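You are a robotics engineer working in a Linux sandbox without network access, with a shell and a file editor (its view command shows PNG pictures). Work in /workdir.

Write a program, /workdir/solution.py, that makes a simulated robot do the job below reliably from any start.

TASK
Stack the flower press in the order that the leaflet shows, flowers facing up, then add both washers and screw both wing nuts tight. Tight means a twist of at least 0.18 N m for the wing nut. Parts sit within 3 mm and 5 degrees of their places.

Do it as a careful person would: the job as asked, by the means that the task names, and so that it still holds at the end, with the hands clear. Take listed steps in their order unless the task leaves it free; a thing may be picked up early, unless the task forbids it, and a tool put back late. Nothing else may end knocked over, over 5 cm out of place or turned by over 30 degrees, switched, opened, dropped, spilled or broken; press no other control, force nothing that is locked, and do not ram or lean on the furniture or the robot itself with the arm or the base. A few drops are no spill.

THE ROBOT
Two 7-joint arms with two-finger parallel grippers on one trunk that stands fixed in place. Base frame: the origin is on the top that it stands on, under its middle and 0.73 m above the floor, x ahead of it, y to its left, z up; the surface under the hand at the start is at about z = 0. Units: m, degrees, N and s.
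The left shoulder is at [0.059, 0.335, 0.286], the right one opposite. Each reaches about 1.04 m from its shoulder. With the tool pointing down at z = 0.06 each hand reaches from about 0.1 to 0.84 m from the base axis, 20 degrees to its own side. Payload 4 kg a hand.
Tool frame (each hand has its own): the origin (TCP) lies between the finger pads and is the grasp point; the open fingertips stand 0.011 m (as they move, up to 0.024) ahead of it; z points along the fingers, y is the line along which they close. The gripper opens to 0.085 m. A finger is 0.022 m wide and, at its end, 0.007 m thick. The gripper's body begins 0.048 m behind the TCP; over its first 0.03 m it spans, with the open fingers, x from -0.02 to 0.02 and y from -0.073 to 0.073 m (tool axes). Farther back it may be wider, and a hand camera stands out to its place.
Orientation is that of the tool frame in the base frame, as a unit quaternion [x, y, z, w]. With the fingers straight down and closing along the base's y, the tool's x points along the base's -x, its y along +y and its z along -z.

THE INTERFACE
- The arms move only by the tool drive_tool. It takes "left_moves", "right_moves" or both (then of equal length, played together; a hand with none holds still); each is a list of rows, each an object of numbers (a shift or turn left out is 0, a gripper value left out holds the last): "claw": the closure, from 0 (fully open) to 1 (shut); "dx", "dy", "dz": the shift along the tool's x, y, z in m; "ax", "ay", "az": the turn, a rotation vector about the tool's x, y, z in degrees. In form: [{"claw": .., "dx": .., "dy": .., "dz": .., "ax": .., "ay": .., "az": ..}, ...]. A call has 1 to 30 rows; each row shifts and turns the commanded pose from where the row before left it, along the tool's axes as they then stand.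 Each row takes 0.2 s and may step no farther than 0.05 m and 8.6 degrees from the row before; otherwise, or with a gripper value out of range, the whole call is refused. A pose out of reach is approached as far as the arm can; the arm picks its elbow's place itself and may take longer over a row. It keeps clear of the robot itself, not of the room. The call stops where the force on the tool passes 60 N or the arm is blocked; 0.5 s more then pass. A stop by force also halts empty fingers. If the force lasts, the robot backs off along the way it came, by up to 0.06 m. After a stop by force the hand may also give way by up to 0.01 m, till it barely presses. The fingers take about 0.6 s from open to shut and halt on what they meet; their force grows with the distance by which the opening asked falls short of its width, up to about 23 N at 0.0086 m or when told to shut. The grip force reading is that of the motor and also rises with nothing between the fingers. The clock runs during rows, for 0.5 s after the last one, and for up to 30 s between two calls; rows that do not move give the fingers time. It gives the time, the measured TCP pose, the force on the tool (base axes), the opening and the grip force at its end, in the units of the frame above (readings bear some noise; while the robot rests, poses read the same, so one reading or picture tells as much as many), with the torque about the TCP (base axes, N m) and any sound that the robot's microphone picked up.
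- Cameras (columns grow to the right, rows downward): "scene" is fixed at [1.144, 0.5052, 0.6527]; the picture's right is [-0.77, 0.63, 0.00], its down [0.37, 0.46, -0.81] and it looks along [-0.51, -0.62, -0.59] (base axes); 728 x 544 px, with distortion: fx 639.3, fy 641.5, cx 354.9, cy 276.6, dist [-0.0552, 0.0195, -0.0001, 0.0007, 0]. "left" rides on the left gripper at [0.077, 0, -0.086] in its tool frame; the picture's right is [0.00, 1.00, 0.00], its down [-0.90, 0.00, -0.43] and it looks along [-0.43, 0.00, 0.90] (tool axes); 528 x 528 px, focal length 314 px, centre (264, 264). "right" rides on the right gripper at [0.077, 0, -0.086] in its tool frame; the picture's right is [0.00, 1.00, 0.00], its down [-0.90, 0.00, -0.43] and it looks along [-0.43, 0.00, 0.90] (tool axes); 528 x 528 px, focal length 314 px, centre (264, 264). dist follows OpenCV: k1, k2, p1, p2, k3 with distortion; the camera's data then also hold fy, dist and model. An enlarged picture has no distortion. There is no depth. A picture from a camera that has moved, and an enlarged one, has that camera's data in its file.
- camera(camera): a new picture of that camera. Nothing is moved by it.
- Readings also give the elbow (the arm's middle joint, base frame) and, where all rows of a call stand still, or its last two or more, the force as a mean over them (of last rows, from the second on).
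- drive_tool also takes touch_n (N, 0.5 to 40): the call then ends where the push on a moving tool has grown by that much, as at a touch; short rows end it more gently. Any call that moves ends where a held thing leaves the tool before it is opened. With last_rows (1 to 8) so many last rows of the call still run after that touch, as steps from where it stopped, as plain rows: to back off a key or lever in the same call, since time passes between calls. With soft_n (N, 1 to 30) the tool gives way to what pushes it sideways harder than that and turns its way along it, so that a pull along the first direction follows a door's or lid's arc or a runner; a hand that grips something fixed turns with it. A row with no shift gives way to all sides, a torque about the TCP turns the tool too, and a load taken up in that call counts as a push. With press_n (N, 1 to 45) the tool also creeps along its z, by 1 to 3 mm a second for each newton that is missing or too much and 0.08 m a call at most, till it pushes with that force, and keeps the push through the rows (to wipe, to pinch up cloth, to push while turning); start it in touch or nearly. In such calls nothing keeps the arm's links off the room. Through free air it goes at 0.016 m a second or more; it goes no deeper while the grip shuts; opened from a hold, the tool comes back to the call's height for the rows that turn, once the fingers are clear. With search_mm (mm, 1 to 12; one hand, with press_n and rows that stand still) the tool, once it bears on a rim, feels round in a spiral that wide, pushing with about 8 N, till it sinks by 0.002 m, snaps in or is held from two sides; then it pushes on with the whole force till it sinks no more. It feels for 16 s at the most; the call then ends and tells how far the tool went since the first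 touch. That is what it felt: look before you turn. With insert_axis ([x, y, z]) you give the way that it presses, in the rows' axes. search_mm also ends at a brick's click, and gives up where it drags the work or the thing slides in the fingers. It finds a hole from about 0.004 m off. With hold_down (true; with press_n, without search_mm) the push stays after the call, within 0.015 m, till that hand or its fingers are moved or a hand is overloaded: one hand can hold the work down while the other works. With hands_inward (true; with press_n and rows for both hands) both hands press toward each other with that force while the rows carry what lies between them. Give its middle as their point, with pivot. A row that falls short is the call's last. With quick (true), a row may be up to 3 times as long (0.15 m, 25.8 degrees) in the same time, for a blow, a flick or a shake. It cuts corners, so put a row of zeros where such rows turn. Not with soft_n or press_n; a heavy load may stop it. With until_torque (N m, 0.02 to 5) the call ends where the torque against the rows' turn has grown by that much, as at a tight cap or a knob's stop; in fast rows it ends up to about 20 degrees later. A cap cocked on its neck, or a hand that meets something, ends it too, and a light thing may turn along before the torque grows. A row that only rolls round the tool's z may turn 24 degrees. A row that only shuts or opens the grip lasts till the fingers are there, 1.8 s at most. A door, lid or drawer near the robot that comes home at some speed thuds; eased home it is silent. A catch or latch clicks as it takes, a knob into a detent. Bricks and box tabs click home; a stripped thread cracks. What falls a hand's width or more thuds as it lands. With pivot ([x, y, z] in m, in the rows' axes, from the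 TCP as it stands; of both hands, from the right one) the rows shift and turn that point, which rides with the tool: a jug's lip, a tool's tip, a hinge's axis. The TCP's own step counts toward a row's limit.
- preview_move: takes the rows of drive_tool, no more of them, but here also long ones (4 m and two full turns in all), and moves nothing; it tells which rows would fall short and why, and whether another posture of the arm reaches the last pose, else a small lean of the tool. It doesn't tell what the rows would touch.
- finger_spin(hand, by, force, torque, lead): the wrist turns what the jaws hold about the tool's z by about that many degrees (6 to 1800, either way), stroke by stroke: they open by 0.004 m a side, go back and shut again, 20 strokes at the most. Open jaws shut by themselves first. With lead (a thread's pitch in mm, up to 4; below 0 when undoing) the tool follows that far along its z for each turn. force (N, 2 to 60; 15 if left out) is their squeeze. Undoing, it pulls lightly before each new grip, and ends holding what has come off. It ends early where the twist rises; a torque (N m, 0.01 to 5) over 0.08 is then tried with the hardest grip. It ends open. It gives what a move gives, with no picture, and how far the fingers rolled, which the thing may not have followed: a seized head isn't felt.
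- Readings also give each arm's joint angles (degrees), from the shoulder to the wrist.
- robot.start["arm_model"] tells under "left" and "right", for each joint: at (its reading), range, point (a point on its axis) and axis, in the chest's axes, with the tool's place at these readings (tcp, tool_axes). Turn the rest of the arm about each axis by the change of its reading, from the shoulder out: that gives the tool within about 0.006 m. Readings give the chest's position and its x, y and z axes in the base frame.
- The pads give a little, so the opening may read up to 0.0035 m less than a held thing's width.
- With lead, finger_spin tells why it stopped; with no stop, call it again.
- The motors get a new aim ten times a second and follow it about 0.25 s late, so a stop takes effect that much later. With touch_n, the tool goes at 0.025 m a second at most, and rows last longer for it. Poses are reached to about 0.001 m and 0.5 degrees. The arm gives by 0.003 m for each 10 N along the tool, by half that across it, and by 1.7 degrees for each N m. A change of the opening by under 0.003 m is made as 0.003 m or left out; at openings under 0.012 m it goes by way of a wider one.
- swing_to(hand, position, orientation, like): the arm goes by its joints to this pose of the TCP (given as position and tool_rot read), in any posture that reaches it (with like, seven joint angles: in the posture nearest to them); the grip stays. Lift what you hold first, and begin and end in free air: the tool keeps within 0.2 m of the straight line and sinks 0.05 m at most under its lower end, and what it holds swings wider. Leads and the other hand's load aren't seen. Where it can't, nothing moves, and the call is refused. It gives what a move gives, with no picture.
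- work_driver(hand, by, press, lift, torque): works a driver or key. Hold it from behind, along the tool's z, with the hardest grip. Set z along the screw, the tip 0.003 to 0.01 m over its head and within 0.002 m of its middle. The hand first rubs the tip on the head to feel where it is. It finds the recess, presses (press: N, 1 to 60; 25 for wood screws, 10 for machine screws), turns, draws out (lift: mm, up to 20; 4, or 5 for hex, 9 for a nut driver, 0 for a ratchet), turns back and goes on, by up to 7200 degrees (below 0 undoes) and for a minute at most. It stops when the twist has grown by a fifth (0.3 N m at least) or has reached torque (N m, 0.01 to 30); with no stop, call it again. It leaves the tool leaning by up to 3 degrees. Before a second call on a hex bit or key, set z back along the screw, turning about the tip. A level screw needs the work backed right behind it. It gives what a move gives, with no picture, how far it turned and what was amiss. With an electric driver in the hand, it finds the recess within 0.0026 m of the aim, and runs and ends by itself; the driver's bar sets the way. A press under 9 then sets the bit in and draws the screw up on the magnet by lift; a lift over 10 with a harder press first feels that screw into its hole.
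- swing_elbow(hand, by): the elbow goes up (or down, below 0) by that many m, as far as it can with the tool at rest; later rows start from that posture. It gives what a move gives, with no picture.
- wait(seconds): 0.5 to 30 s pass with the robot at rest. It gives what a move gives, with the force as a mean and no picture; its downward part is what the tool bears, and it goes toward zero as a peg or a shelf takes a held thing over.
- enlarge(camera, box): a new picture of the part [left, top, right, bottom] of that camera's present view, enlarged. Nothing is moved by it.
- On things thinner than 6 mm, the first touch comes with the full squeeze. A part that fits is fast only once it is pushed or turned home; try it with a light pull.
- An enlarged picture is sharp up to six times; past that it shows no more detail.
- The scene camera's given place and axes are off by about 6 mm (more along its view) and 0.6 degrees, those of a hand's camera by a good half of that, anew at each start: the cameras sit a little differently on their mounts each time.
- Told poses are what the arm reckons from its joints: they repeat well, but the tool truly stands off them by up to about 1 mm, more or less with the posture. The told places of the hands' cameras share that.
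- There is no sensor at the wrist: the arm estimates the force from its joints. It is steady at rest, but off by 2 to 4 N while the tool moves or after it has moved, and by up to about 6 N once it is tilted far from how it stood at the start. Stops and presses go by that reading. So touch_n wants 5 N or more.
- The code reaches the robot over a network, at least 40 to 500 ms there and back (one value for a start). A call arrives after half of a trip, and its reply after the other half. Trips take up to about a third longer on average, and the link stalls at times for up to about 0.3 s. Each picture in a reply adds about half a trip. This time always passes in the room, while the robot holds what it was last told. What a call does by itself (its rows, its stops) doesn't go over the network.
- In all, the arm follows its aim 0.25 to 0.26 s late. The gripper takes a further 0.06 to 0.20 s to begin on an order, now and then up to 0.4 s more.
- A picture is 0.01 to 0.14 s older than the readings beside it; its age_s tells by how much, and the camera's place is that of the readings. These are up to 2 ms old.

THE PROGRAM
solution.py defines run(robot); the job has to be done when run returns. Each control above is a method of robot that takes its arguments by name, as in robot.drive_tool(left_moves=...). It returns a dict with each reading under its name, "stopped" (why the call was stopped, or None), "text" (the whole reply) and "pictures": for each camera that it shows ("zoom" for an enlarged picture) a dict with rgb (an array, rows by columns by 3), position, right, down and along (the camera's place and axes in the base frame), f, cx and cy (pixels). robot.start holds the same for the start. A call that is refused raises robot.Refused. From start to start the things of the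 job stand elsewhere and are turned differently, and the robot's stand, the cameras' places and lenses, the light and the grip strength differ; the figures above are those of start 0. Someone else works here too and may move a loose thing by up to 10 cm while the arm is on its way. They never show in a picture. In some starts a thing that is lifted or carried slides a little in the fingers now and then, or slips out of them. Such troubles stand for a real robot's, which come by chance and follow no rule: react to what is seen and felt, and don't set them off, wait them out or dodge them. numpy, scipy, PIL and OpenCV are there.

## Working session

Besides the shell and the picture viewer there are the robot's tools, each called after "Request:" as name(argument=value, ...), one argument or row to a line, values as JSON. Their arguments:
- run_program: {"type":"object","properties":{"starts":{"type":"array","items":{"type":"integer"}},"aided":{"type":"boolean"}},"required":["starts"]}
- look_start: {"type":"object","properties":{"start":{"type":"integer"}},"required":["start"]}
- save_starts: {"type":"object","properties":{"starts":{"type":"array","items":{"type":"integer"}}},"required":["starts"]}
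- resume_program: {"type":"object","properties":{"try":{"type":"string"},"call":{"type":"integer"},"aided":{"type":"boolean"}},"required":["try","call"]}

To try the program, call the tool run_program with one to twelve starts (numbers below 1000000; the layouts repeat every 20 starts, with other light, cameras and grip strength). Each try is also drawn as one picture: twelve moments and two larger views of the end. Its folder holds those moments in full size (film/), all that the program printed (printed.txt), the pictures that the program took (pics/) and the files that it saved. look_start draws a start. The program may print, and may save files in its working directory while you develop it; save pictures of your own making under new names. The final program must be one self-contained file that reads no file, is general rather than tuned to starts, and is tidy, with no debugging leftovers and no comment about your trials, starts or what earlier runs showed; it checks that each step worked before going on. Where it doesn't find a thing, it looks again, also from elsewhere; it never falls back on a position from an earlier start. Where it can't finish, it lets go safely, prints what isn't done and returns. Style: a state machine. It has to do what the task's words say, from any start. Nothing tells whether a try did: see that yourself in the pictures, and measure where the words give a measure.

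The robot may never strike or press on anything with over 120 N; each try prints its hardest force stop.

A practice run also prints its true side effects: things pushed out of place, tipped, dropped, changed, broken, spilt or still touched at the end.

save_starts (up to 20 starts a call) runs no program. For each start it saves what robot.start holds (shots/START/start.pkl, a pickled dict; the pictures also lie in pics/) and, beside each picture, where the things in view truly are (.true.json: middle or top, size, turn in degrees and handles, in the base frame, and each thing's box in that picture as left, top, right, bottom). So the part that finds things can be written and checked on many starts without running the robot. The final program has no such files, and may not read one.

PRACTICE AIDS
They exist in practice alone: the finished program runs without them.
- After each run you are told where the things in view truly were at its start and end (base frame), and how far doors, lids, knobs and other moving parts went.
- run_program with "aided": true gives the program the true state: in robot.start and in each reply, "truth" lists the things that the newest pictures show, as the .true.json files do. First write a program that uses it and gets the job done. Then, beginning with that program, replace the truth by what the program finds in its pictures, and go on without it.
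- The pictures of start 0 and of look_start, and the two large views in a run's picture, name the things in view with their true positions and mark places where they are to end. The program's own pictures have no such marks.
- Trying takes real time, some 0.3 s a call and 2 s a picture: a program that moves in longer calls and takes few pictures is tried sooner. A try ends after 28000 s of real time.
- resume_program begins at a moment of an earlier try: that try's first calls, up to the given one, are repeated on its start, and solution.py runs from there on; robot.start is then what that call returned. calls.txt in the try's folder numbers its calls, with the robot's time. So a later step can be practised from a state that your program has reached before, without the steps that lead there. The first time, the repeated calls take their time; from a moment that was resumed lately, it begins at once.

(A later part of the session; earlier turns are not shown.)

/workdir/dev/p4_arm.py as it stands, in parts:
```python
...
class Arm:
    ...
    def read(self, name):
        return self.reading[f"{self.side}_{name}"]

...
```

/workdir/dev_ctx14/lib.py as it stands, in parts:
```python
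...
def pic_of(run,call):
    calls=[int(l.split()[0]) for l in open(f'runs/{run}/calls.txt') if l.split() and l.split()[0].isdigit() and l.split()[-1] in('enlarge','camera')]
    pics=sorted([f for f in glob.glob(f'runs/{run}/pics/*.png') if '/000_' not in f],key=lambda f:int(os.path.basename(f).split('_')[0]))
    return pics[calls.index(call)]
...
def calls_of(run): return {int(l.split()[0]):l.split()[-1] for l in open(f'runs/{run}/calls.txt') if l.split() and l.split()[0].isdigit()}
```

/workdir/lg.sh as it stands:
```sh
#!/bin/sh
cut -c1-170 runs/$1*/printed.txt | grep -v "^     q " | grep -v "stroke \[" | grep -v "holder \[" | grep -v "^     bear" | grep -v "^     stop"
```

```bash
cd /workdir && ./lg.sh 051_start1058 | cut -c1-200 | sed -n 20,175p
```

```text
     bolts [-1.597 -2.767] 134.276 46.86
     calibrated right [1.931 0.308 3.934] [-0.139 -0.055 -0.015] 0.273 8 [ 0.512 -0.064] 46.815 [0.968 1.009 1.024]
> take_plate ('spacer', 0) t 62.7 n 42 cpu 13
     plan left [  0.569   0.073   0.116 313.694   0.   ] 0.635
     stock spacer 567,73,19.3 y134 t1 s1.93
     grip [  0.567   0.073   0.03  313.677   0.   ] 5 0.0
     grasp l p [568.1  72.8  30.6] [-46.2  -0.1] err [ 0.7 -0.3  0.2] F [2.2, 0.2, 0.6] w 0.0547  
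> thread_plate ('spacer', 0) t 84.0 n 50 cpu 15
     plan left [   0.492    0.017    0.174 -133.017    0.291] 0.678
     bolts [-1.249  0.232] 131.594 45.911
     in hand [-0.5 -0.8 -0.6] [ 0.1  0.4 -0.1] 0.987
     miss [ 1.164 -0.838 -2.374] 1.028 0.011
     entry l p [511.1 -64.3  84.8] [-134.1    0. ] err [-0.   1.   0.7] F [-0.5, -0.6, 0.7] w 0.0547  
     entered [-0.1 -0.   0.1] [ 0.1 -0.3  0. ] 1.0
     down l p [511.4 -64.3  43.2] [-134.1    0. ] err [0.2 0.2 0.6] F [-0.5, -0.4, 1.5] w 0.0547  
> check_stack ('spacer', 0) t 100.7 n 65 cpu 15
     top spacer spacer 0.0 [ 0.7 -0.6  0.5] [ 0.5 -0.2  0.3] 0.924
     STEP DONE 1 job66.pkl
> search ('fern', 0) t 100.7 n 66 cpu 15
     plan right [ 0.322  0.138  0.258 46.     0.   ] 0.601
     stock spacer 257,144,19.9 y135 t0 s1.98 | fern 317,204,21.1 y137 t2 s1.94 | marigold 198,84,20.0 y135 t1 s1.93 | spacer 376,264,19.7 y133 t0 s1.63
> take_plate ('fern', 0) t 111.0 n 69 cpu 18
     plan left [  0.319   0.202   0.116 317.102 -10.   ] 0.318
     stock fern 317,204,18.5 y136 t0 s2.07 | spacer 256,144,20.0 y133 t1 s1.79 | spacer 377,263,19.3 y133 t1 s1.64
     grip [  0.319   0.201   0.031 316.268 -10.   ] 4 0.0
     grasp l p [318.9 202.4  31.7] [-43.7 -10. ] err [-0.1  1.1  0.4] F [0.4, -0.9, 0.0] w 0.0547  
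> thread_plate ('fern', 0) t 131.3 n 76 cpu 19
     plan left [ 0.445 -0.031  0.179 45.929 -9.869] 0.678
     bolts [ 0.23  -0.175] 132.225 45.987
     in hand [-0.1 -1.3 -0.7] [ 0.4 -0.1 -0.3] 0.918
     miss [-1.396  1.992 -2.117] 0.691 0.027
     entry l p [511.9 -61.1  88.8] [ 45.8 -10. ] err [-0.5  0.7  3.9] F [-0.2, 0.9, 6.2] w 0.0547  
     miss [ 0.42  -0.135  1.919] 0.692 0.028
     entry l p [512.6 -60.5  84.5] [46.  -9.4] err [-0.3  1.4 -0.4] F [0.8, -0.5, 1.3] w 0.0547  
     entered [-0.   0.1 -0.1] [-0.3 -1.6  0.1] 0.917
     down l p [511.7 -60.   48.2] [46.5 -9.9] err [-0.2  0.8  0.4] F [1.3, 0.5, -0.1] w 0.0547  
> check_stack ('fern', 0) t 152.3 n 97 cpu 20
     top fern fern 180.0 [1.5 1.6 0.8] [-0.6 -0.3  0.1] 0.965
     STEP DONE 2 job98.pkl
> take_plate ('spacer', 0) t 152.3 n 98 cpu 20
     plan right [  0.256   0.144   0.116 313.373   0.   ] 0.619
     stock spacer 257,143,19.1 y135 t0 s1.95 | marigold 197,82,14.4 y134 t3 s1.62
     grip [  0.257   0.144   0.03  314.522   0.   ] 4 0.0
     grasp r p [256.2 143.7  30.6] [-45.6   0.1] err [-0.5  0.2  0.3] F [-1.0, 0.4, 1.1] w 0.0547  
> thread_plate ('spacer', 0) t 176.2 n 106 cpu 22
     plan right [ 0.429 -0.048  0.174 45.821  0.35 ] 0.677
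     bolts [-0.345  2.378] 131.663 -133.269
     in hand [-0.8  1.  -0.6] [-1.2  0.2  0.1] 0.987
     miss [ 0.676 -1.211 -1.231] 1.014 0.009
     entry r p [509.6 -63.4  85.3] [46.5 -0.1] err [-0.2  0.   0.1] F [-0.2, 1.1, 0.7] w 0.0547  
     entered [ 0.1 -0.2  0.5] [1.7 0.  0. ] 1.0
     down r p [509.9 -63.7  48.6] [46.5  0.3] err [ 0.3 -0.4 -0.5] F [-0.6, 0.4, 2.7] w 0.0547  
> check_stack ('spacer', 0) t 191.6 n 122 cpu 23
     top spacer spacer 0.0 [1.  1.1 0.7] [0.1 0.8 0.2] 0.91
     STEP DONE 3 job123.pkl
> search ('poppy', 0) t 191.6 n 123 cpu 23
     plan right [ 0.638 -0.168  0.258 46.     0.   ] 0.7
     stock poppy 699,-178,20.2 y133 t2 s1.97 | spacer 758,-118,19.3 y133 t0 s1.93 | spacer 639,-239,19.5 y137 t0 s1.89 | lid 557,-264,28.4 y-48 t1 s1.84
> take_plate ('poppy', 0) t 193.6 n 125 cpu 25
     plan left [  0.692  -0.171   0.116 313.368  28.   ] 0.11
     stock poppy 699,-177,18.5 y132 t0 s1.97
     grip [  0.693  -0.17    0.032 312.498  28.   ] 4 0.0
     grasp l p [ 692.9 -169.6   32.3] [-47.5  28. ] err [0.2 0.6 0.3] F [-1.4, -0.7, -0.2] w 0.0547  
> thread_plate ('poppy', 0) t 212.1 n 132 cpu 27
     plan left [ 0.4   -0.077  0.141 46.762 28.267] 0.676
     bolts [-1.362 -0.93 ] 132.225 -134.219
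     in hand [-0.9 -1.  -0.6] [-0.2  0.1 -0.4] 1.0
     miss [-0.507  1.262 -3.209] 1.042 0.05
     entry l p [502.2 -69.6  86.1] [45.8 28.2] err [ 0.4  0.7 -0.8] F [-1.1, -0.9, 0.4] w 0.0547  
     entered [-0.1 -0.1  0.3] [ 0.4 -0.3 -0. ] 1.0
     down l p [502.4 -70.8  54.6] [46.3 28.2] err [ 0.2 -0.2 -0.4] F [0.3, -0.2, 0.2] w 0.0547  
> check_stack ('poppy', 0) t 226.6 n 147 cpu 27
     top poppy poppy 0.0 [ 0.3 -0.7  0.2] [0.2 0.  0.3] 0.965
     STEP DONE 4 job148.pkl
> take_plate ('spacer', 0) t 226.6 n 148 cpu 28
     plan left [  0.379   0.261   0.116 312.778 -10.   ] 0.37
     stock spacer 377,264,19.2 y133 t0 s1.84
     grip [  0.379   0.261   0.031 312.79  -10.   ] 4 0.0
     grasp l p [379.  261.8  31.5] [-47.1 -10.1] err [0.2 0.4 0.1] F [1.5, 0.1, 1.6] w 0.0547  
> thread_plate ('spacer', 0) t 239.6 n 154 cpu 31
     plan left [   0.475    0.002    0.179 -134.104   -9.789] 0.678
     bolts [-0.231  0.117] 131.681 -134.019
     in hand [-0.1 -0.9 -0.3] [ 0.6  0.  -0.1] 0.991
     miss [ 0.758 -0.363 -2.876] 1.014 0.027
     entry l p [507.7 -64.4  85.8] [-133.6   -9.6] err [ 0.5  0.3 -0.5] F [-0.4, -1.3, 1.9] w 0.0547  
     entered [-0.   0.   0.1] [-0.1 -0.   0. ] 0.925
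     down l p [507.2 -64.4  56.6] [-133.6   -9.6] err [ 0.1  0.3 -0.2] F [0.1, -0.8, 1.5] w 0.0547  
> check_stack ('spacer', 0) t 254.1 n 170 cpu 32
     top spacer spacer 0.0 [-0.8  0.1  0.3] [-0.7  0.2  0.2] 0.924
     STEP DONE 5 job171.pkl
> take_plate ('marigold', 0) t 254.1 n 171 cpu 32
     plan right [  0.196   0.082   0.116 314.478   0.   ] 0.035
     stock marigold 197,83,18.4 y135 t0 s2.07
     grip [  0.197   0.083   0.031 314.524   0.   ] 4 0.0
     grasp r p [196.8  83.1  31.3] [-45.5  -0.2] err [ 0.  -0.4  0.3] F [-0.4, -0.1, 0.7] w 0.0552  
> thread_plate ('marigold', 0) t 273.2 n 178 cpu 33
     plan right [ 0.428 -0.046  0.174 45.918 -0.383] 0.677
     bolts [1.659 0.532] 131.532 -133.203
     in hand [-0.5  1.1 -0.7] [-0.9 -0.5  0.1] 0.938
     miss [ 1.451 -0.496 -1.219] 0.872 0.01
     entry r p [510.8 -61.5  84.9] [46.8 -0. ] err [ 0.   0.4 -0.2] F [-0.9, -0.5, 0.2] w 0.0547  
     entered [ 0. -0. -0.] [-0.3  0.  -0. ] 1.0
     down r p [510.8 -61.7  59.2] [46.8 -0. ] err [-0.4  0.3 -0.5] F [-0.5, 0.3, 0.4] w 0.0547  
> check_stack ('marigold', 0) t 289.0 n 195 cpu 34
     top marigold marigold 0.0 [-0.4  0.5  1. ] [-0.2  0.3  0.3] 0.924
     STEP DONE 6 job196.pkl
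> take_plate ('spacer', 0) t 289.0 n 196 cpu 34
     plan right [  0.637  -0.236   0.116 316.97   10.   ] 0.347
     stock spacer 638,-239,19.2 y137 t0 s1.84
     grip [  0.636  -0.237   0.031 317.051  10.   ] 4 0.0
     grasp r p [ 635.7 -236.8   31.2] [-43.    9.9] err [-0.2  0.  -0.2] F [-1.9, -0.3, 0.8] w 0.0552  
> thread_plate ('spacer', 0) t 300.3 n 202 cpu 36
     plan right [ 0.417 -0.059  0.164 46.758 10.197] 0.676
     bolts [0.268 0.346] 131.857 -133.234
     in hand [-0.9  0.9 -0.5] [-1.4  0.2  0.1] 0.987
     miss [-0.391 -1.652 -2.181] 0.67 0.011
     entry r p [506.8 -65.4  85.3] [46.6 10. ] err [-0.4  0.2 -0.7] F [-1.8, 0.8, 1.4] w 0.0552  
     entered [ 0.1 -0.1  0.4] [ 1.3  0.1 -0. ] 1.0
     down r p [506.7 -66.2  62.8] [46.6 10. ] err [-0.  -0.1 -0.6] F [-0.5, 1.0, 0.5] w 0.0552  
> check_stack ('spacer', 0) t 315.9 n 219 cpu 37
     top spacer spacer 0.0 [ 2.2  0.2 -0.3] [0.4 0.4 0.1] 0.944
     STEP DONE 7 job220.pkl
> search ('lavender', 0) t 315.9 n 220 cpu 37
     plan right [ 0.48  -0.015  0.258 46.     0.   ] 0.7
     stock lid 558,-261,30.7 y-49 t2 s1.46
     plan right [ 0.322  0.138  0.258 46.     0.   ] 0.7
     stock 
     plan right [ 0.638 -0.168  0.258 46.     0.   ] 0.7
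     stock spacer 758,-118,19.6 y133 t0 s1.91
> take_plate ('lavender', 0) t 326.0 n 226 cpu 42
     plan right [  0.558  -0.261   0.116 130.691   0.   ] -0.693
     stock 
> take_plate ('lavender', 0) t 332.0 n 228 cpu 44
     plan right [  0.558  -0.261   0.116 130.691   0.   ] 0.323
     stock lid 557,-264,29.1 y-49 t0 s1.62
> search ('lavender', 0) t 344.9 n 232 cpu 45
     plan right [ 0.558 -0.261  0.258 46.     0.   ] 0.679
     stock lid 557,-264,28.3 y-49 t1 s1.70
     plan right [ 0.48  -0.015  0.258 46.     0.   ] 0.7
     stock lid 559,-262,30.2 y-49 t1 s1.58
     plan right [ 0.322  0.138  0.258 46.     0.   ] 0.7
     stock 
     plan right [ 0.638 -0.168  0.258 46.     0.   ] 0.7
     stock spacer 758,-118,19.8 y134 t1 s1.92
> take_plate ('lavender', 0) t 362.1 n 240 cpu 52
     plan right [  0.559  -0.262   0.116 130.856   0.   ] -0.693
     stock 
Setback: the lid is not where it was seen.
> recover ('lavender', 0) t 368.8 n 242 cpu 55
> revisit_press ('lavender', 0) t 371.1 n 243 cpu 55
     plan right [  0.51   -0.042   0.159 -88.234   0.   ] 0.742
> check_stack ('lavender', 0) t 377.3 n 244 cpu 55
     top lavender spacer 0.0 [ 2.1 -0.5 -2.4] [0.1 0.5 0.1] 0.951
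     top spacer spacer 0.0 [ 2.1 -0.5  0.1] [0.1 0.4 0.1] 0.958
> search ('lavender', 0) t 377.3 n 245 cpu 55
     plan right [ 0.559 -0.262  0.258 46.     0.   ] 0.642
```

```bash
cd /workdir && ./lg.sh 051_start1058 | cut -c1-200 | sed -n 175,400p | grep -v "plan " 
```

```text
     stock 
> take_plate ('lavender', 0) t 381.9 n 247 cpu 61
     stock lid 557,-263,29.0 y-49 t0 s1.70
> search ('lavender', 0) t 391.2 n 249 cpu 65
     stock lid 557,-264,29.2 y-49 t1 s1.92
     stock lid 559,-263,29.1 y-49 t1 s1.59
     stock 
     stock spacer 758,-118,19.5 y134 t0 s1.92 | lid 557,-265,28.0 y-48 t1 s1.83
Setback: no lavender is in sight.
> recover ('lavender', 0) t 423.7 n 257 cpu 89
> revisit_press ('lavender', 0) t 431.4 n 258 cpu 89
> check_stack ('lavender', 0) t 440.0 n 260 cpu 89
     top lavender spacer 0.0 [ 2.1 -1.  -2.4] [-0.6 -0.3 -0.7] 0.951
     top spacer spacer 0.0 [ 2.1 -1.   0.1] [-0.6 -0.3 -0.7] 0.951
> search ('lavender', 0) t 440.0 n 261 cpu 89
     stock spacer 758,-117,21.5 y134 t2 s1.77 under spacer | spacer 901,-110,41.2 y48 t7 s1.22
     stock 
     stock 
     stock spacer 758,-118,19.0 y133 t0 s1.95
Setback: no lavender is in sight.
> recover ('lavender', 0) t 486.2 n 272 cpu 112
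> revisit_press ('lavender', 0) t 493.9 n 273 cpu 112
> check_stack ('lavender', 0) t 495.5 n 274 cpu 112
     top lavender spacer 0.0 [ 2.4 -1.3 -3.3] [-0.4 -0.2 -0.8] 0.924
     top spacer spacer 0.0 [ 2.4 -1.3 -0.8] [-0.4 -0.2 -0.8] 0.903
> search ('lavender', 0) t 495.5 n 275 cpu 112
     stock spacer 757,-119,19.6 y133 t1 s1.84 | spacer 790,48,29.6 y45 t2 s1.32
     stock lid 547,-253,31.9 y-49 t2 s1.47
     stock 
     stock lid 556,-264,28.6 y-49 t1 s1.82
> take_plate ('lavender', 0) t 536.1 n 285 cpu 135
     stock 
> take_plate ('lavender', 0) t 547.0 n 287 cpu 139
     stock lid 557,-263,28.9 y-50 t1 s1.69
Setback: the lavender is not where it was seen.
> recover ('lavender', 0) t 560.3 n 290 cpu 143
> revisit_press ('lavender', 0) t 565.6 n 291 cpu 143
> check_stack ('lavender', 0) t 569.9 n 292 cpu 143
     top lavender spacer 0.0 [ 2.2 -1.3 -3. ] [ 1.5  0.5 -0.7] 0.924
     top spacer spacer 0.0 [ 2.2 -1.3 -0.5] [ 1.5  0.5 -0.6] 0.924
> search ('lavender', 0) t 569.9 n 293 cpu 143
     stock lid 556,-263,28.4 y-50 t1 s1.82
     stock lid 555,-264,30.4 y-50 t1 s1.54
     stock 
     stock lid 555,-262,29.0 y-50 t0 s1.86 | spacer 757,-120,20.3 y133 t1 s1.79
Setback: no lavender is in sight.
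> recover ('lavender', 0) t 598.7 n 301 cpu 167
> revisit_press ('lavender', 0) t 605.7 n 302 cpu 167
> check_stack ('lavender', 0) t 607.4 n 303 cpu 167
     top lavender spacer 0.0 [ 1.5 -0.8 -2.3] [-0.6 -0.8 -0.5] 0.896
     top spacer spacer 0.0 [ 1.5 -0.8  0.2] [-0.6 -0.8 -0.5] 0.896
> search ('lavender', 0) t 607.4 n 304 cpu 167
     stock lid 555,-262,29.3 y-50 t0 s1.70 | spacer 755,-120,22.5 y133 t2 s1.62
     stock spacer 654,127,79.6 y45 t7 s1.42
     stock 
     stock spacer 758,-118,21.4 y134 t2 s1.73 under spacer | spacer 796,67,9.3 y43 t9 s1.51 | spacer 899,-109,42.4 y48 t8 s1.23
Setback: no lavender is in sight.
> recover ('lavender', 0) t 643.4 n 314 cpu 191
> revisit_press ('lavender', 0) t 651.5 n 315 cpu 191
> check_stack ('lavender', 0) t 658.3 n 316 cpu 191
     top lavender spacer 0.0 [ 1.4 -0.4 -2.6] [1.1 0.1 0.1] 0.896
     top spacer spacer 0.0 [ 1.4 -0.4 -0.2] [1.1 0.1 0.1] 0.896
> search ('lavender', 0) t 658.3 n 317 cpu 192
     stock spacer 757,-118,22.9 y134 t1 s1.72 | spacer 774,59,30.9 y46 t1 s1.49
     stock spacer 756,-118,18.1 y133 t0 s1.84 | spacer 788,61,26.3 y47 t12 s1.31
     stock 
     stock spacer 758,-119,20.3 y133 t0 s1.85 | spacer 980,-163,78.4 y45 t3 s1.37 | spacer 886,-40,36.9 y46 t12 s1.19
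> take_plate ('lavender', 0) t 710.9 n 329 cpu 218
     stock lid 557,-264,29.1 y-49 t0 s1.70
     grip [  0.573  -0.282   0.039 131.099   0.   ] 2 0.024
     grasp r p [ 572.4 -281.2   39.1] [131.   -0.1] err [-0.5  0.8 -0.1] F [-0.7, 0.5, 0.6] w 0.0547  
> put_down ('lavender', 0) t 731.9 n 335 cpu 222
     put down r p [273.  127.4  37. ] [134.5   0. ] err [0. 0. 0.] F [-1.0, 0.1, 2.1] w 0.0547 stopped in row 1 (right hand): the force on the tool changed by as much as 
> take_plate ('lavender', 0) t 741.9 n 340 cpu 223
     stock lavender 579,-298,18.4 y137 t0 s1.89
> take_plate ('lavender', 0) t 744.9 n 342 cpu 227
     stock lavender 578,-299,18.7 y137 t0 s1.88
     grip [  0.578  -0.299   0.031 317.112   0.   ] 4 0.0
     grasp r p [ 577.7 -299.3   32.5] [-42.8  -0.1] err [-0.7 -0.2  1.2] F [-1.2, 1.0, 1.4] w 0.0547  
> thread_plate ('lavender', 0) t 765.3 n 348 cpu 231
     bolts [-0.263 -0.366] 132.086 -133.244
     in hand [-0.7  1.6 -1. ] [-0.9  0.2  0.4] 0.975
     miss [ 0.454 -0.938 -1.807] 1.133 0.01
     entry r p [510.  -63.1  86.2] [46.2 -0.3] err [-1.1  0.2  0.3] F [0.4, -0.6, 0.9] w 0.0547  
     entered [-0.  -0.3  0.2] [ 2.5 -0.2  0. ] 1.0
     down r p [508.3 -63.2  66.8] [46.6 -0.3] err [-1.3 -0.1  0.7] F [1.3, 0.6, 0.7] w 0.0547  
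> check_stack ('lavender', 0) t 781.5 n 364 cpu 232
     top lavender lavender 0.0 [ 0.4 -0.2  0.7] [-0.2 -0.5  0.1] 0.889
     STEP DONE 8 job365.pkl
> take_plate ('spacer', 0) t 781.5 n 365 cpu 232
     stock 
> take_plate ('spacer', 0) t 790.5 n 368 cpu 234
     stock spacer 759,-117,18.7 y133 t1 s1.94
     grip [  0.752  -0.11    0.032 312.536  28.   ] 5 0.0
     grasp l p [ 751.6 -109.9   32.8] [-47.3  28.2] err [-0.7  0.5  1.1] F [0.7, 0.3, -0.1] w 0.0552  
> thread_plate ('spacer', 0) t 805.4 n 374 cpu 236
     bolts [-1.755 -0.008] 131.499 -134.114
     in hand [-0.8 -0.3  0. ] [0.1 0.8 0. ] 0.986
     miss [ 0.619 -0.62  -1.882] 0.545 0.05
     entry l p [516.3 -53.9  87.2] [-133.8   28. ] err [0.6 0.9 0.2] F [1.7, 0.2, 0.5] w 0.0552  
     entered [0.1 0.  0.3] [-0.3 -0.5 -0. ] 1.0
     down l p [516.6 -52.9  70.4] [-134.2   28. ] err [ 0.6  1.  -0.1] F [1.4, -1.4, -0.1] w 0.0552  
> check_stack ('spacer', 0) t 819.3 n 389 cpu 237
     top spacer spacer 0.0 [-1.1 -0.6  0. ] [-0.4 -0.1 -0.2] 0.913
     STEP DONE 9 job390.pkl
> take_plate ('lid', 0) t 819.3 n 390 cpu 237
     stock 
> search ('lid', 0) t 830.6 n 393 cpu 239
     stock lid 257,144,27.6 y-45 t0 s1.84
> take_plate ('lid', 0) t 835.0 n 395 cpu 240
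     stock 
> search ('lid', 0) t 839.9 n 397 cpu 242
     stock lid 257,144,27.5 y-45 t1 s1.88
> take_plate ('lid', 0) t 845.1 n 399 cpu 245
     stock lid 257,145,26.2 y-45 t1 s1.73
     grip [  0.257   0.145   0.036 135.02    0.   ] 3 0.0
     grasp r p [256.4 144.7  37. ] [134.8   0.2] err [-0.8 -0.1  0.6] F [-0.8, -0.2, 0.6] w 0.0552  
> thread_plate ('lid', 0) t 860.8 n 405 cpu 247
     bolts [1.006 1.16 ] 131.653 -133.026
     in hand [-0.  -0.   0.4] [ 0.2  1.5 -0.2] 0.961
     miss [-0.26  -1.172 -2.091] 0.861 0.011
     entry r p [510.  -61.3  90.8] [46.8 -0.5] err [-0.2  0.1 -0. ] F [-1.1, 0.3, 0.8] w 0.0552  
     entered [-0.   0.1  0.4] [-0.2 -0.4  0.1] 0.961
     down r p [508.9 -61.4  77. ] [46.8 -0.5] err [-0.5 -0.1  0.7] F [-0.5, -1.0, 0.2] w 0.0552  
> check_stack ('lid', 0) t 876.9 n 421 cpu 247
     top lid None 0.0 [ 1.7  0.  -0.9] [-0.2  0.1 -0.1] 0.889
     top spacer None 0.0 [ 1.7  0.  11.1] [-0.3  0.2 -0.1] 0.896
> locate_press ('lid', 0) t 876.9 n 422 cpu 248
     stock lid 509,-61,64.5 y-133 t1 s1.87
> take_plate ('lid', 0) t 878.6 n 424 cpu 254
     stock 
Setback: the lid is not where it was seen.
> recover ('lid', 0) t 887.0 n 426 cpu 258
> revisit_press ('lid', 0) t 891.8 n 427 cpu 258
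> check_stack ('lid', 0) t 893.6 n 428 cpu 258
     top lid None 0.0 [ 0.8  0.1 -2. ] [ 0.1 -1.2 -0.5] 0.944
     top spacer None 0.0 [ 0.8  0.1 10. ] [ 0.1 -1.2 -0.5] 0.944
> locate_press ('lid', 0) t 893.6 n 429 cpu 258
     stock lid 509,-62,64.3 y-133 t1 s1.90
> take_plate ('lid', 0) t 895.9 n 431 cpu 266
     stock 
> search ('lid', 0) t 905.0 n 433 cpu 269
     stock lid 509,-62,63.8 y-133 t0 s1.83
> take_plate ('lid', 0) t 910.1 n 435 cpu 276
     stock lid 509,-62,62.9 y-133 t0 s1.59
     grip [ 0.509 -0.062  0.073 46.836  0.   ] 0 0.0
     grasp r p [508.5 -62.4  72.9] [46.6 -0. ] err [-0.4 -0.4 -0. ] F [-0.5, 0.4, 0.7] w 0.0552  
> thread_plate ('lid', 0) t 926.8 n 441 cpu 279
     bolts [-0.079  0.011] 131.759 -133.012
     in hand [-0.2  0.9 -0.2] [-1.   0.5 -0. ] 0.922
     miss [ 0.474 -1.514 -1.929] 0.931 0.01
     entry r p [509.7 -62.4  90.9] [46.7 -0.5] err [ 0.4  0.2 -0.7] F [-0.4, 0.2, -0.3] w 0.0552  
     entered [ 0.  -0.2  0.5] [ 1.4 -0.4  0.1] 0.948
     down r p [508.8 -62.6  76.2] [46.7 -0.5] err [-0.3 -0.3 -0.1] F [-0.3, -0.2, -0.1] w 0.0552  
> check_stack ('lid', 0) t 938.6 n 456 cpu 280
     top lid lid 0.0 [ 1.5  0.7 -1.1] [ 0.2 -0.1  0.1] 0.896
     STEP DONE 10 job457.pkl
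> search ('washer', 1) t 938.6 n 457 cpu 280
     stock washer 422,121,15.0 y0 t0 s0.72 | washer 616,-70,15.0 y0 t0 s0.61
> take_washer ('washer', 1) t 940.7 n 459 cpu 281
     stock washer 425,121,15.0 y0 t0 s0.90
     washer [424.482 120.619  16.6  ] 0.466 -58.905 1.0
     washer [424.547 120.493  16.6  ] 0.445 -56.024 1.0
> lift_washer ('washer', 1) t 956.9 n 469 cpu 282
     grasp l p [425.1 120.6  35.5] [-140.    -0.1] err [-0.2  0.2 -0.1] F [-0.1, 1.5, 0.9] w 0.0176  
> thread_washer ('washer', 1) t 959.8 n 471 cpu 282
```

```bash
cd /workdir && cat > /tmp/a.py <<'E'
exec(open('dev/lib.py').read())
run='051_start1058'
C=calls_of(run)
ns=[n for n in range(220,245) if C[n]=='camera']
print(ns)
ims=[cv2.imread(pic_of(run,n)) for n in (226,228,232,242)]
cv2.imwrite('v/a1.png',np.vstack([np.hstack(ims[:2]),np.hstack(ims[2:])]))
E
python3 /tmp/a.py; sed -n 1,260p dev/p3_parts.py
```

```text
[220, 222, 224, 226, 228, 232, 234, 236, 238, 240, 242]
# ---------------------------------------------------------------- the board and the leaflet

def blueness(rgb):
    return log_colour(rgb) @ np.float32([0.0, -1.0, 1.0])


def whiteness(rgb):
    return log_colour(rgb).min(-1)


def find_board(view):
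    """Frame of the blue board, x along it and y toward the robot."""
    patch = Patch(view, level_frame((0.5, 0.0, BOARD_Z), 0.0), (1.1, 1.4), 0.005)
    score, middle, yaw = find_rectangle(patch, blueness, BOARD_SIZE, 0.12)
    if score < 0.4:
        raise Setback("the board is not in sight")
    return level_frame(middle, yaw if heading(yaw + 90) @ middle < 0 else yaw + 180)


def board_margin(board, points):
    """How far inside the board's edge points lie, as seen from above."""
    return (np.divide(BOARD_SIZE, 2) - np.abs(apply(invert(board), points)[..., :2])).min(-1)


def board_colour_in(view, board):
    """The board's colour in a picture; the colours of the parts are judged against it."""
    patch = Patch(view, board, np.subtract(BOARD_SIZE, 0.04), 0.004)
    if patch.seen.sum() < 50:
        raise Setback("the board is not in sight")
    tone = log_colour(patch.rgb) @ np.float32([0.87, -0.13, -0.73])
    return patch.colour(tone < np.percentile(tone[patch.seen], 35))


def colour_gains(view, board):
    """Factors for red, green and blue that give the board its true tint in a picture."""
    gains = BOARD_COLOUR / np.maximum(board_colour_in(view, board), 1.0)
    return gains / np.prod(gains) ** (1 / 3)


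class Ground:
    """Where the board is bare, as far as a picture shows it."""

    PITCH = 0.0015

    def __init__(self, view, board):
        self.board = board
        patch = Patch(view, board, BOARD_SIZE, self.PITCH)
        red, _, blue = np.moveaxis(log_colour(patch.rgb) - log_colour(board_colour_in(view, board)), -1, 0)
        taken = np.uint8(patch.seen & (board_margin(board, patch.points) > 0.01) & (red - blue > 0.3))
        taken = cv2.morphologyEx(taken, cv2.MORPH_OPEN, np.ones((2, 2), np.uint8))
        self.distance = cv2.distanceTransform(1 - taken, cv2.DIST_L2, 5) * self.PITCH

    def clearance(self, points):
        """Level distance from each point to the nearest thing on the board."""
        cells = apply(invert(self.board), points)[..., 1::-1] / self.PITCH + np.array(self.distance.shape) // 2
        cells = np.clip(cells.round().astype(int), 0, np.array(self.distance.shape) - 1)
        return self.distance[cells[..., 0], cells[..., 1]]


def leaflet_sheet(leaflet):
    """Frame in the middle of the printed sheet, from the frame at the middle of its foot."""
    return leaflet @ nudge([0, 0, 0, LEAFLET_SLOPE, 0, 0]) @ level_frame((0, LEAFLET_SIZE[1] / 2, 0), 0.0)


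def fit_leaflet(view, leaflet, spread, reaches):
    sheet = leaflet_sheet(np.eye(4))
    points, normals, tangents = rectangle_outline(LEAFLET_SIZE)
    outline = apply(sheet, points), normals @ sheet[:3, :3].T, tangents @ sheet[:3, :3].T
    return fit_outline([view], outline, leaflet, spread, reaches, whiteness)


def find_leaflet(view, board):
    """Frame of the leaflet, which stands along the edge of the board that is nearer to the robot."""
    fits = []
    for distance in (0.01, 0.05):
        foot = board @ level_frame((0, BOARD_SIZE[1] / 2 + distance, -BOARD_Z), 0.0)
        patch = Patch(view, leaflet_sheet(foot), (0.9, 0.45), 0.004)
        _, centre, _ = find_rectangle(patch, whiteness, LEAFLET_SIZE, 0.25)
        guess = translated(foot, view.at_level(centre, patch.frame[2, 3]) - patch.frame[:3, 3])
        fits.append(fit_leaflet(view, guess, (0.04, 0.04, 0.01, 0.01, 0.01, 0.08), (0.03, 0.02, 0.01, 0.005)))
    frame, support = max(fits, key=lambda fit: fit[1])
    if support < 0.6:
        raise Setback("the leaflet is not in sight")
    return frame


def flower_in(patch, paper, least):
    """The flower that a patch shows on paper of this colour, and its pixels; None if they are too few."""
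    red, green, blue = np.moveaxis(log_colour(patch.rgb) - log_colour(paper), -1, 0)
    tints = {"fern": (green - red > 0.07) & (green - blue > 0.12),
             "poppy": (red - green > 0.3) & (np.abs(green - blue) < 0.5 * (red - green)),
             "marigold": (green - blue > 0.35) & (red > green) & (red - green < 0.45 * (green - blue)),
             "lavender": (blue - green > 0.14) & (red > green)}
    shares = {kind: (tint & patch.seen).mean() * (0.3 if kind == "fern" else 1.0) for kind, tint in tints.items()}
    kind = max(shares, key=shares.get)
    return (kind, tints[kind] & patch.seen) if shares[kind] >= least else (None, None)


def leaflet_cell(step):
    """Middle of a step's picture on the sheet; the steps are counted from 0."""
    row, column = divmod(step, 5)
    return np.array([(column - 2) * LEAFLET_CELL[0], LEAFLET_TOP_ROW - row * LEAFLET_CELL[1], 0.0])


def leaflet_rules():
    """Outline of the lines between the leaflet's steps, where no drawing comes near them."""
    x, y = np.divide(LEAFLET_CELL, 2) - 0.0007
    pairs = [(leaflet_cell(step) + (t, -y, 0), (0, -1, 0)) for step in range(10) for t in np.linspace(-0.012, 0.004, 6)]
    pairs += [(leaflet_cell(step) + (x, t, 0), (1, 0, 0))
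              for step in range(10) if step % 5 < 4 for t in (0.017, 0.019, 0.021)]
    points, normals = np.array(pairs, float).transpose(1, 0, 2)
    return points, normals, np.cross(UP, normals)


def read_order(view, leaflet):
    """The parts that the leaflet's steps lay on the base, from the first to the last."""
    leaflet, _ = fit_leaflet(view, leaflet, (0.01, 0.01, 0.01, 0.01, 0.01, 0.03), (0.008, 0.004, 0.002))
    ruled, support = fit_outline([view], leaflet_rules(), leaflet_sheet(leaflet),
                                 (0.005, 0.005, 0.002, 0.01, 0.01, 0.01), (0.007, 0.004, 0.002), whiteness)
    sheet = ruled if support > 0.75 else leaflet_sheet(leaflet)
    order, redness = [], []
    for step in range(1, len(KIT) + 1):
        cell = sheet @ level_frame(leaflet_cell(step), 0.0)
        paper = Patch(view, cell @ level_frame((-0.008, 0.027, 0.0), 0.0), (0.02, 0.012), 0.001).colour()
        part = Patch(view, cell @ level_frame((0.0, 0.0003 * step - 0.0012, 0.0), -12.0), (0.052, 0.011), 0.0005)
        red, green, blue = log_colour(part.colour(np.abs(part.x) > 0.02)) - log_colour(paper)
        on_paper = red - blue < 0.35
        order.append(flower_in(part, paper, 0.03)[0] if on_paper else "spacer")
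        redness.append(0.0 if on_paper else red - green)
    order[int(np.argmax(redness))] = "lid"
    if Counter(order) != Counter(KIT):
        raise Setback("the leaflet cannot be read from here")
    return order


# ---------------------------------------------------------------- the plates

HOLES = np.array([(HOLE_X, 0.0, 0.0), (-HOLE_X, 0.0, 0.0)])
PLATE_EDGE = rectangle_outline(PLATE_SIZE)
PLATE_EDGE_AND_HOLES = rectangle_outline(PLATE_SIZE, (HOLE_X, -HOLE_X))
MATERIAL = {"base": "wood", "lid": "wood", "spacer": "card", **dict.fromkeys(FLOWERS, "paper")}


@dataclass(eq=False)
class Part:
    """A loose part as it was last seen.

    The frame of a plate or washer lies in its top face, a plate's with x toward the head of its
    print. `under` is the kind of plate that lies on it.
    """
    kind: str
    frame: np.ndarray
    score: float = 1.0
    under: str = None
    view: View = None

    @property
    def centre(self):
        return nut_middle(self.frame) if self.kind == "nut" else self.frame[:3, 3]

    @property
    def yaw(self):
        return bearing(self.frame[:3, 0])

    def corners(self, margin=0.0):
        """Points whose hull holds the part with a margin."""
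        if self.kind == "nut":
            points = np.vstack(nut_bodies())
        elif self.kind == "washer":
            points = np.vstack([ring(WASHER_RADIUS, 16, z)[0] for z in (0.0, -WASHER_THICKNESS)])
        else:
            points = box_corners(*np.outer(PLATE_SIZE, (0.5, -0.5)), (0.0, -THICKNESS[self.kind]))
        return apply(self.frame, points + margin * np.sign(points - points.mean(0)))

    def overlap(self, other, margin=0.0):
        """What share of a plate's area two plates have in common as seen from above, and its middle."""
        x, y = np.add(PLATE_SIZE, margin) / 2
        corners = [apply(p.frame, [(x, y, 0), (-x, y, 0), (-x, -y, 0), (x, -y, 0)])[:, :2] for p in (self, other)]
        area, common = cv2.intersectConvexConvex(*[np.float32(c * 1000) for c in corners])
        if area <= 0:
            return 0.0, None
        return area / 1e6 / np.prod(PLATE_SIZE), at_height(common.reshape(-1, 2).mean(0) / 1000, self.centre[2])

    def is_same(self, other):
        """Whether two sightings of plates have too much in common to be of two plates."""
        return self.overlap(other)[0] > (0.45 if MATERIAL[self.kind] == MATERIAL[other.kind] else 0.8)


def material_of(colours, board_colour):
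    """The material that each colour stands for, whether in shade or with a sheen; "" for none."""
    red, green, blue = np.moveaxis(log_colour(colours) - log_colour(board_colour), -1, 0)
    tests = {"": (red - blue < 0.1) | (red < -0.4), "wood": red - green - 0.6 * (green - blue) > 0.165,
             "card": green - blue > 0.27, "paper": red > 0.1}
    return np.select(list(tests.values()), list(tests), "")


def name_plate(view, frame, board_colour):
    """Which part lies in a frame, by its colours (None if none), and by how much to turn the frame to its head."""
    whole, middle = (Patch(view, frame, (length, 0.048), 0.001) for length in (0.152, 0.112))
    margin = whole.seen & ((np.abs(whole.y) > 0.019) | (np.abs(whole.x) > 0.056))
    ground = whole.colour(margin)
    material = material_of(ground, board_colour)
    if (material == "" or middle.seen.mean() < 0.7
            or (material_of(whole.rgb[margin], board_colour) == material).mean() < 0.6):
        return None, 0.0
    if material == "paper":
        kind, printed = flower_in(middle, ground, 0.02)
    else:
        red = log_colour(middle.rgb)[..., 0]
        blank = np.minimum(red[3:7].mean(0), red[-7:-3].mean(0))
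        printed = middle.seen & (np.abs(middle.y) < 0.016) & (red < blank - 0.17)
        kind = "lid" if printed.mean() > 0.08 else "spacer" if material == "card" else "base"
    if kind in (None, "spacer", "base"):
        return kind, 0.0
    along, aside = middle.x[printed], np.abs(middle.y[printed])
    lead = -np.cov(along, aside)[0, 1] if kind in ("fern", "lid") else np.median(along)
    return kind, 0.0 if lead > 0 else 180.0


def find_plates(view, frame, size, board_colour):
    """The plates that lie about in a frame's xy plane within a region of it, the clearest first."""
    patch, score, yaws = outline_scores(view, PLATE_EDGE, frame, size, 0.002, np.arange(0.0, 180.0, 2.0))
    plates = []
    for peak in best_peaks(score, 0.55, 0.02 / patch.pitch, 40):
        kind, turn = name_plate(view, level_frame(patch.points[peak], yaws[peak]), board_colour)
        if kind is None:
            continue
        plate = Part(kind, level_frame(patch.points[peak], yaws[peak] + turn), float(score[peak]))
        if not any(plate.is_same(other) for other in plates):
            plates.append(plate)
    return plates


def fit_plate(view, frame, spread, close_ups=()):
    frame, _ = fit_outline([view], PLATE_EDGE, frame, spread, (0.007, 0.004, 0.002))
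    return fit_outline([view, *close_ups], PLATE_EDGE_AND_HOLES, frame, spread, (0.002, 0.001))


def find_held_plate(view, frame, spread):
    """The frame of a plate that may have slid in the fingers."""
    slides = [(0, 0, 0), (0.01, 0, 0), (-0.01, 0, 0), (0, 0, -0.005), (0.02, 0, 0), (-0.02, 0, 0)]
    turns = [(0, 0.2, 0), (0, -0.2, 0), (-frame[2, 1], 0, 0)]
    guesses = [frame @ nudge([*slide, 0, 0, 0]) for slide in slides]
    guesses += [frame @ nudge([0, 0, 0, *turn]) for turn in turns]
    return max((fit_plate(view, guess, spread) for guess in guesses), key=lambda fit: fit[1])[0]


def measure_plates(view, spot, size, levels, board):
    """The plates that lie around a spot at about these heights, each in the place that its edges give."""
    board_colour, fits, plates = board_colour_in(view, board), [], []
    for z in levels:
        for plate in find_plates(view, level_frame(at_height(spot, z), 0.0), (size, size), board_colour):
            frame, support = fit_plate(view, plate.frame, (0.01, 0.01, 0.015, 0.08, 0.1, 0.05))
            kind, turn = name_plate(view, frame, board_colour)
            if kind is not None and support > 0.62:
                fits.append(Part(kind, frame @ level_frame(0 * UP, turn), support + plate.score))
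    for plate in sorted(fits, key=lambda fit: -fit.score):
        if not any(plate.is_same(other) for other in plates):
            plates.append(plate)
    for pair in itertools.combinations(plates, 2):
```

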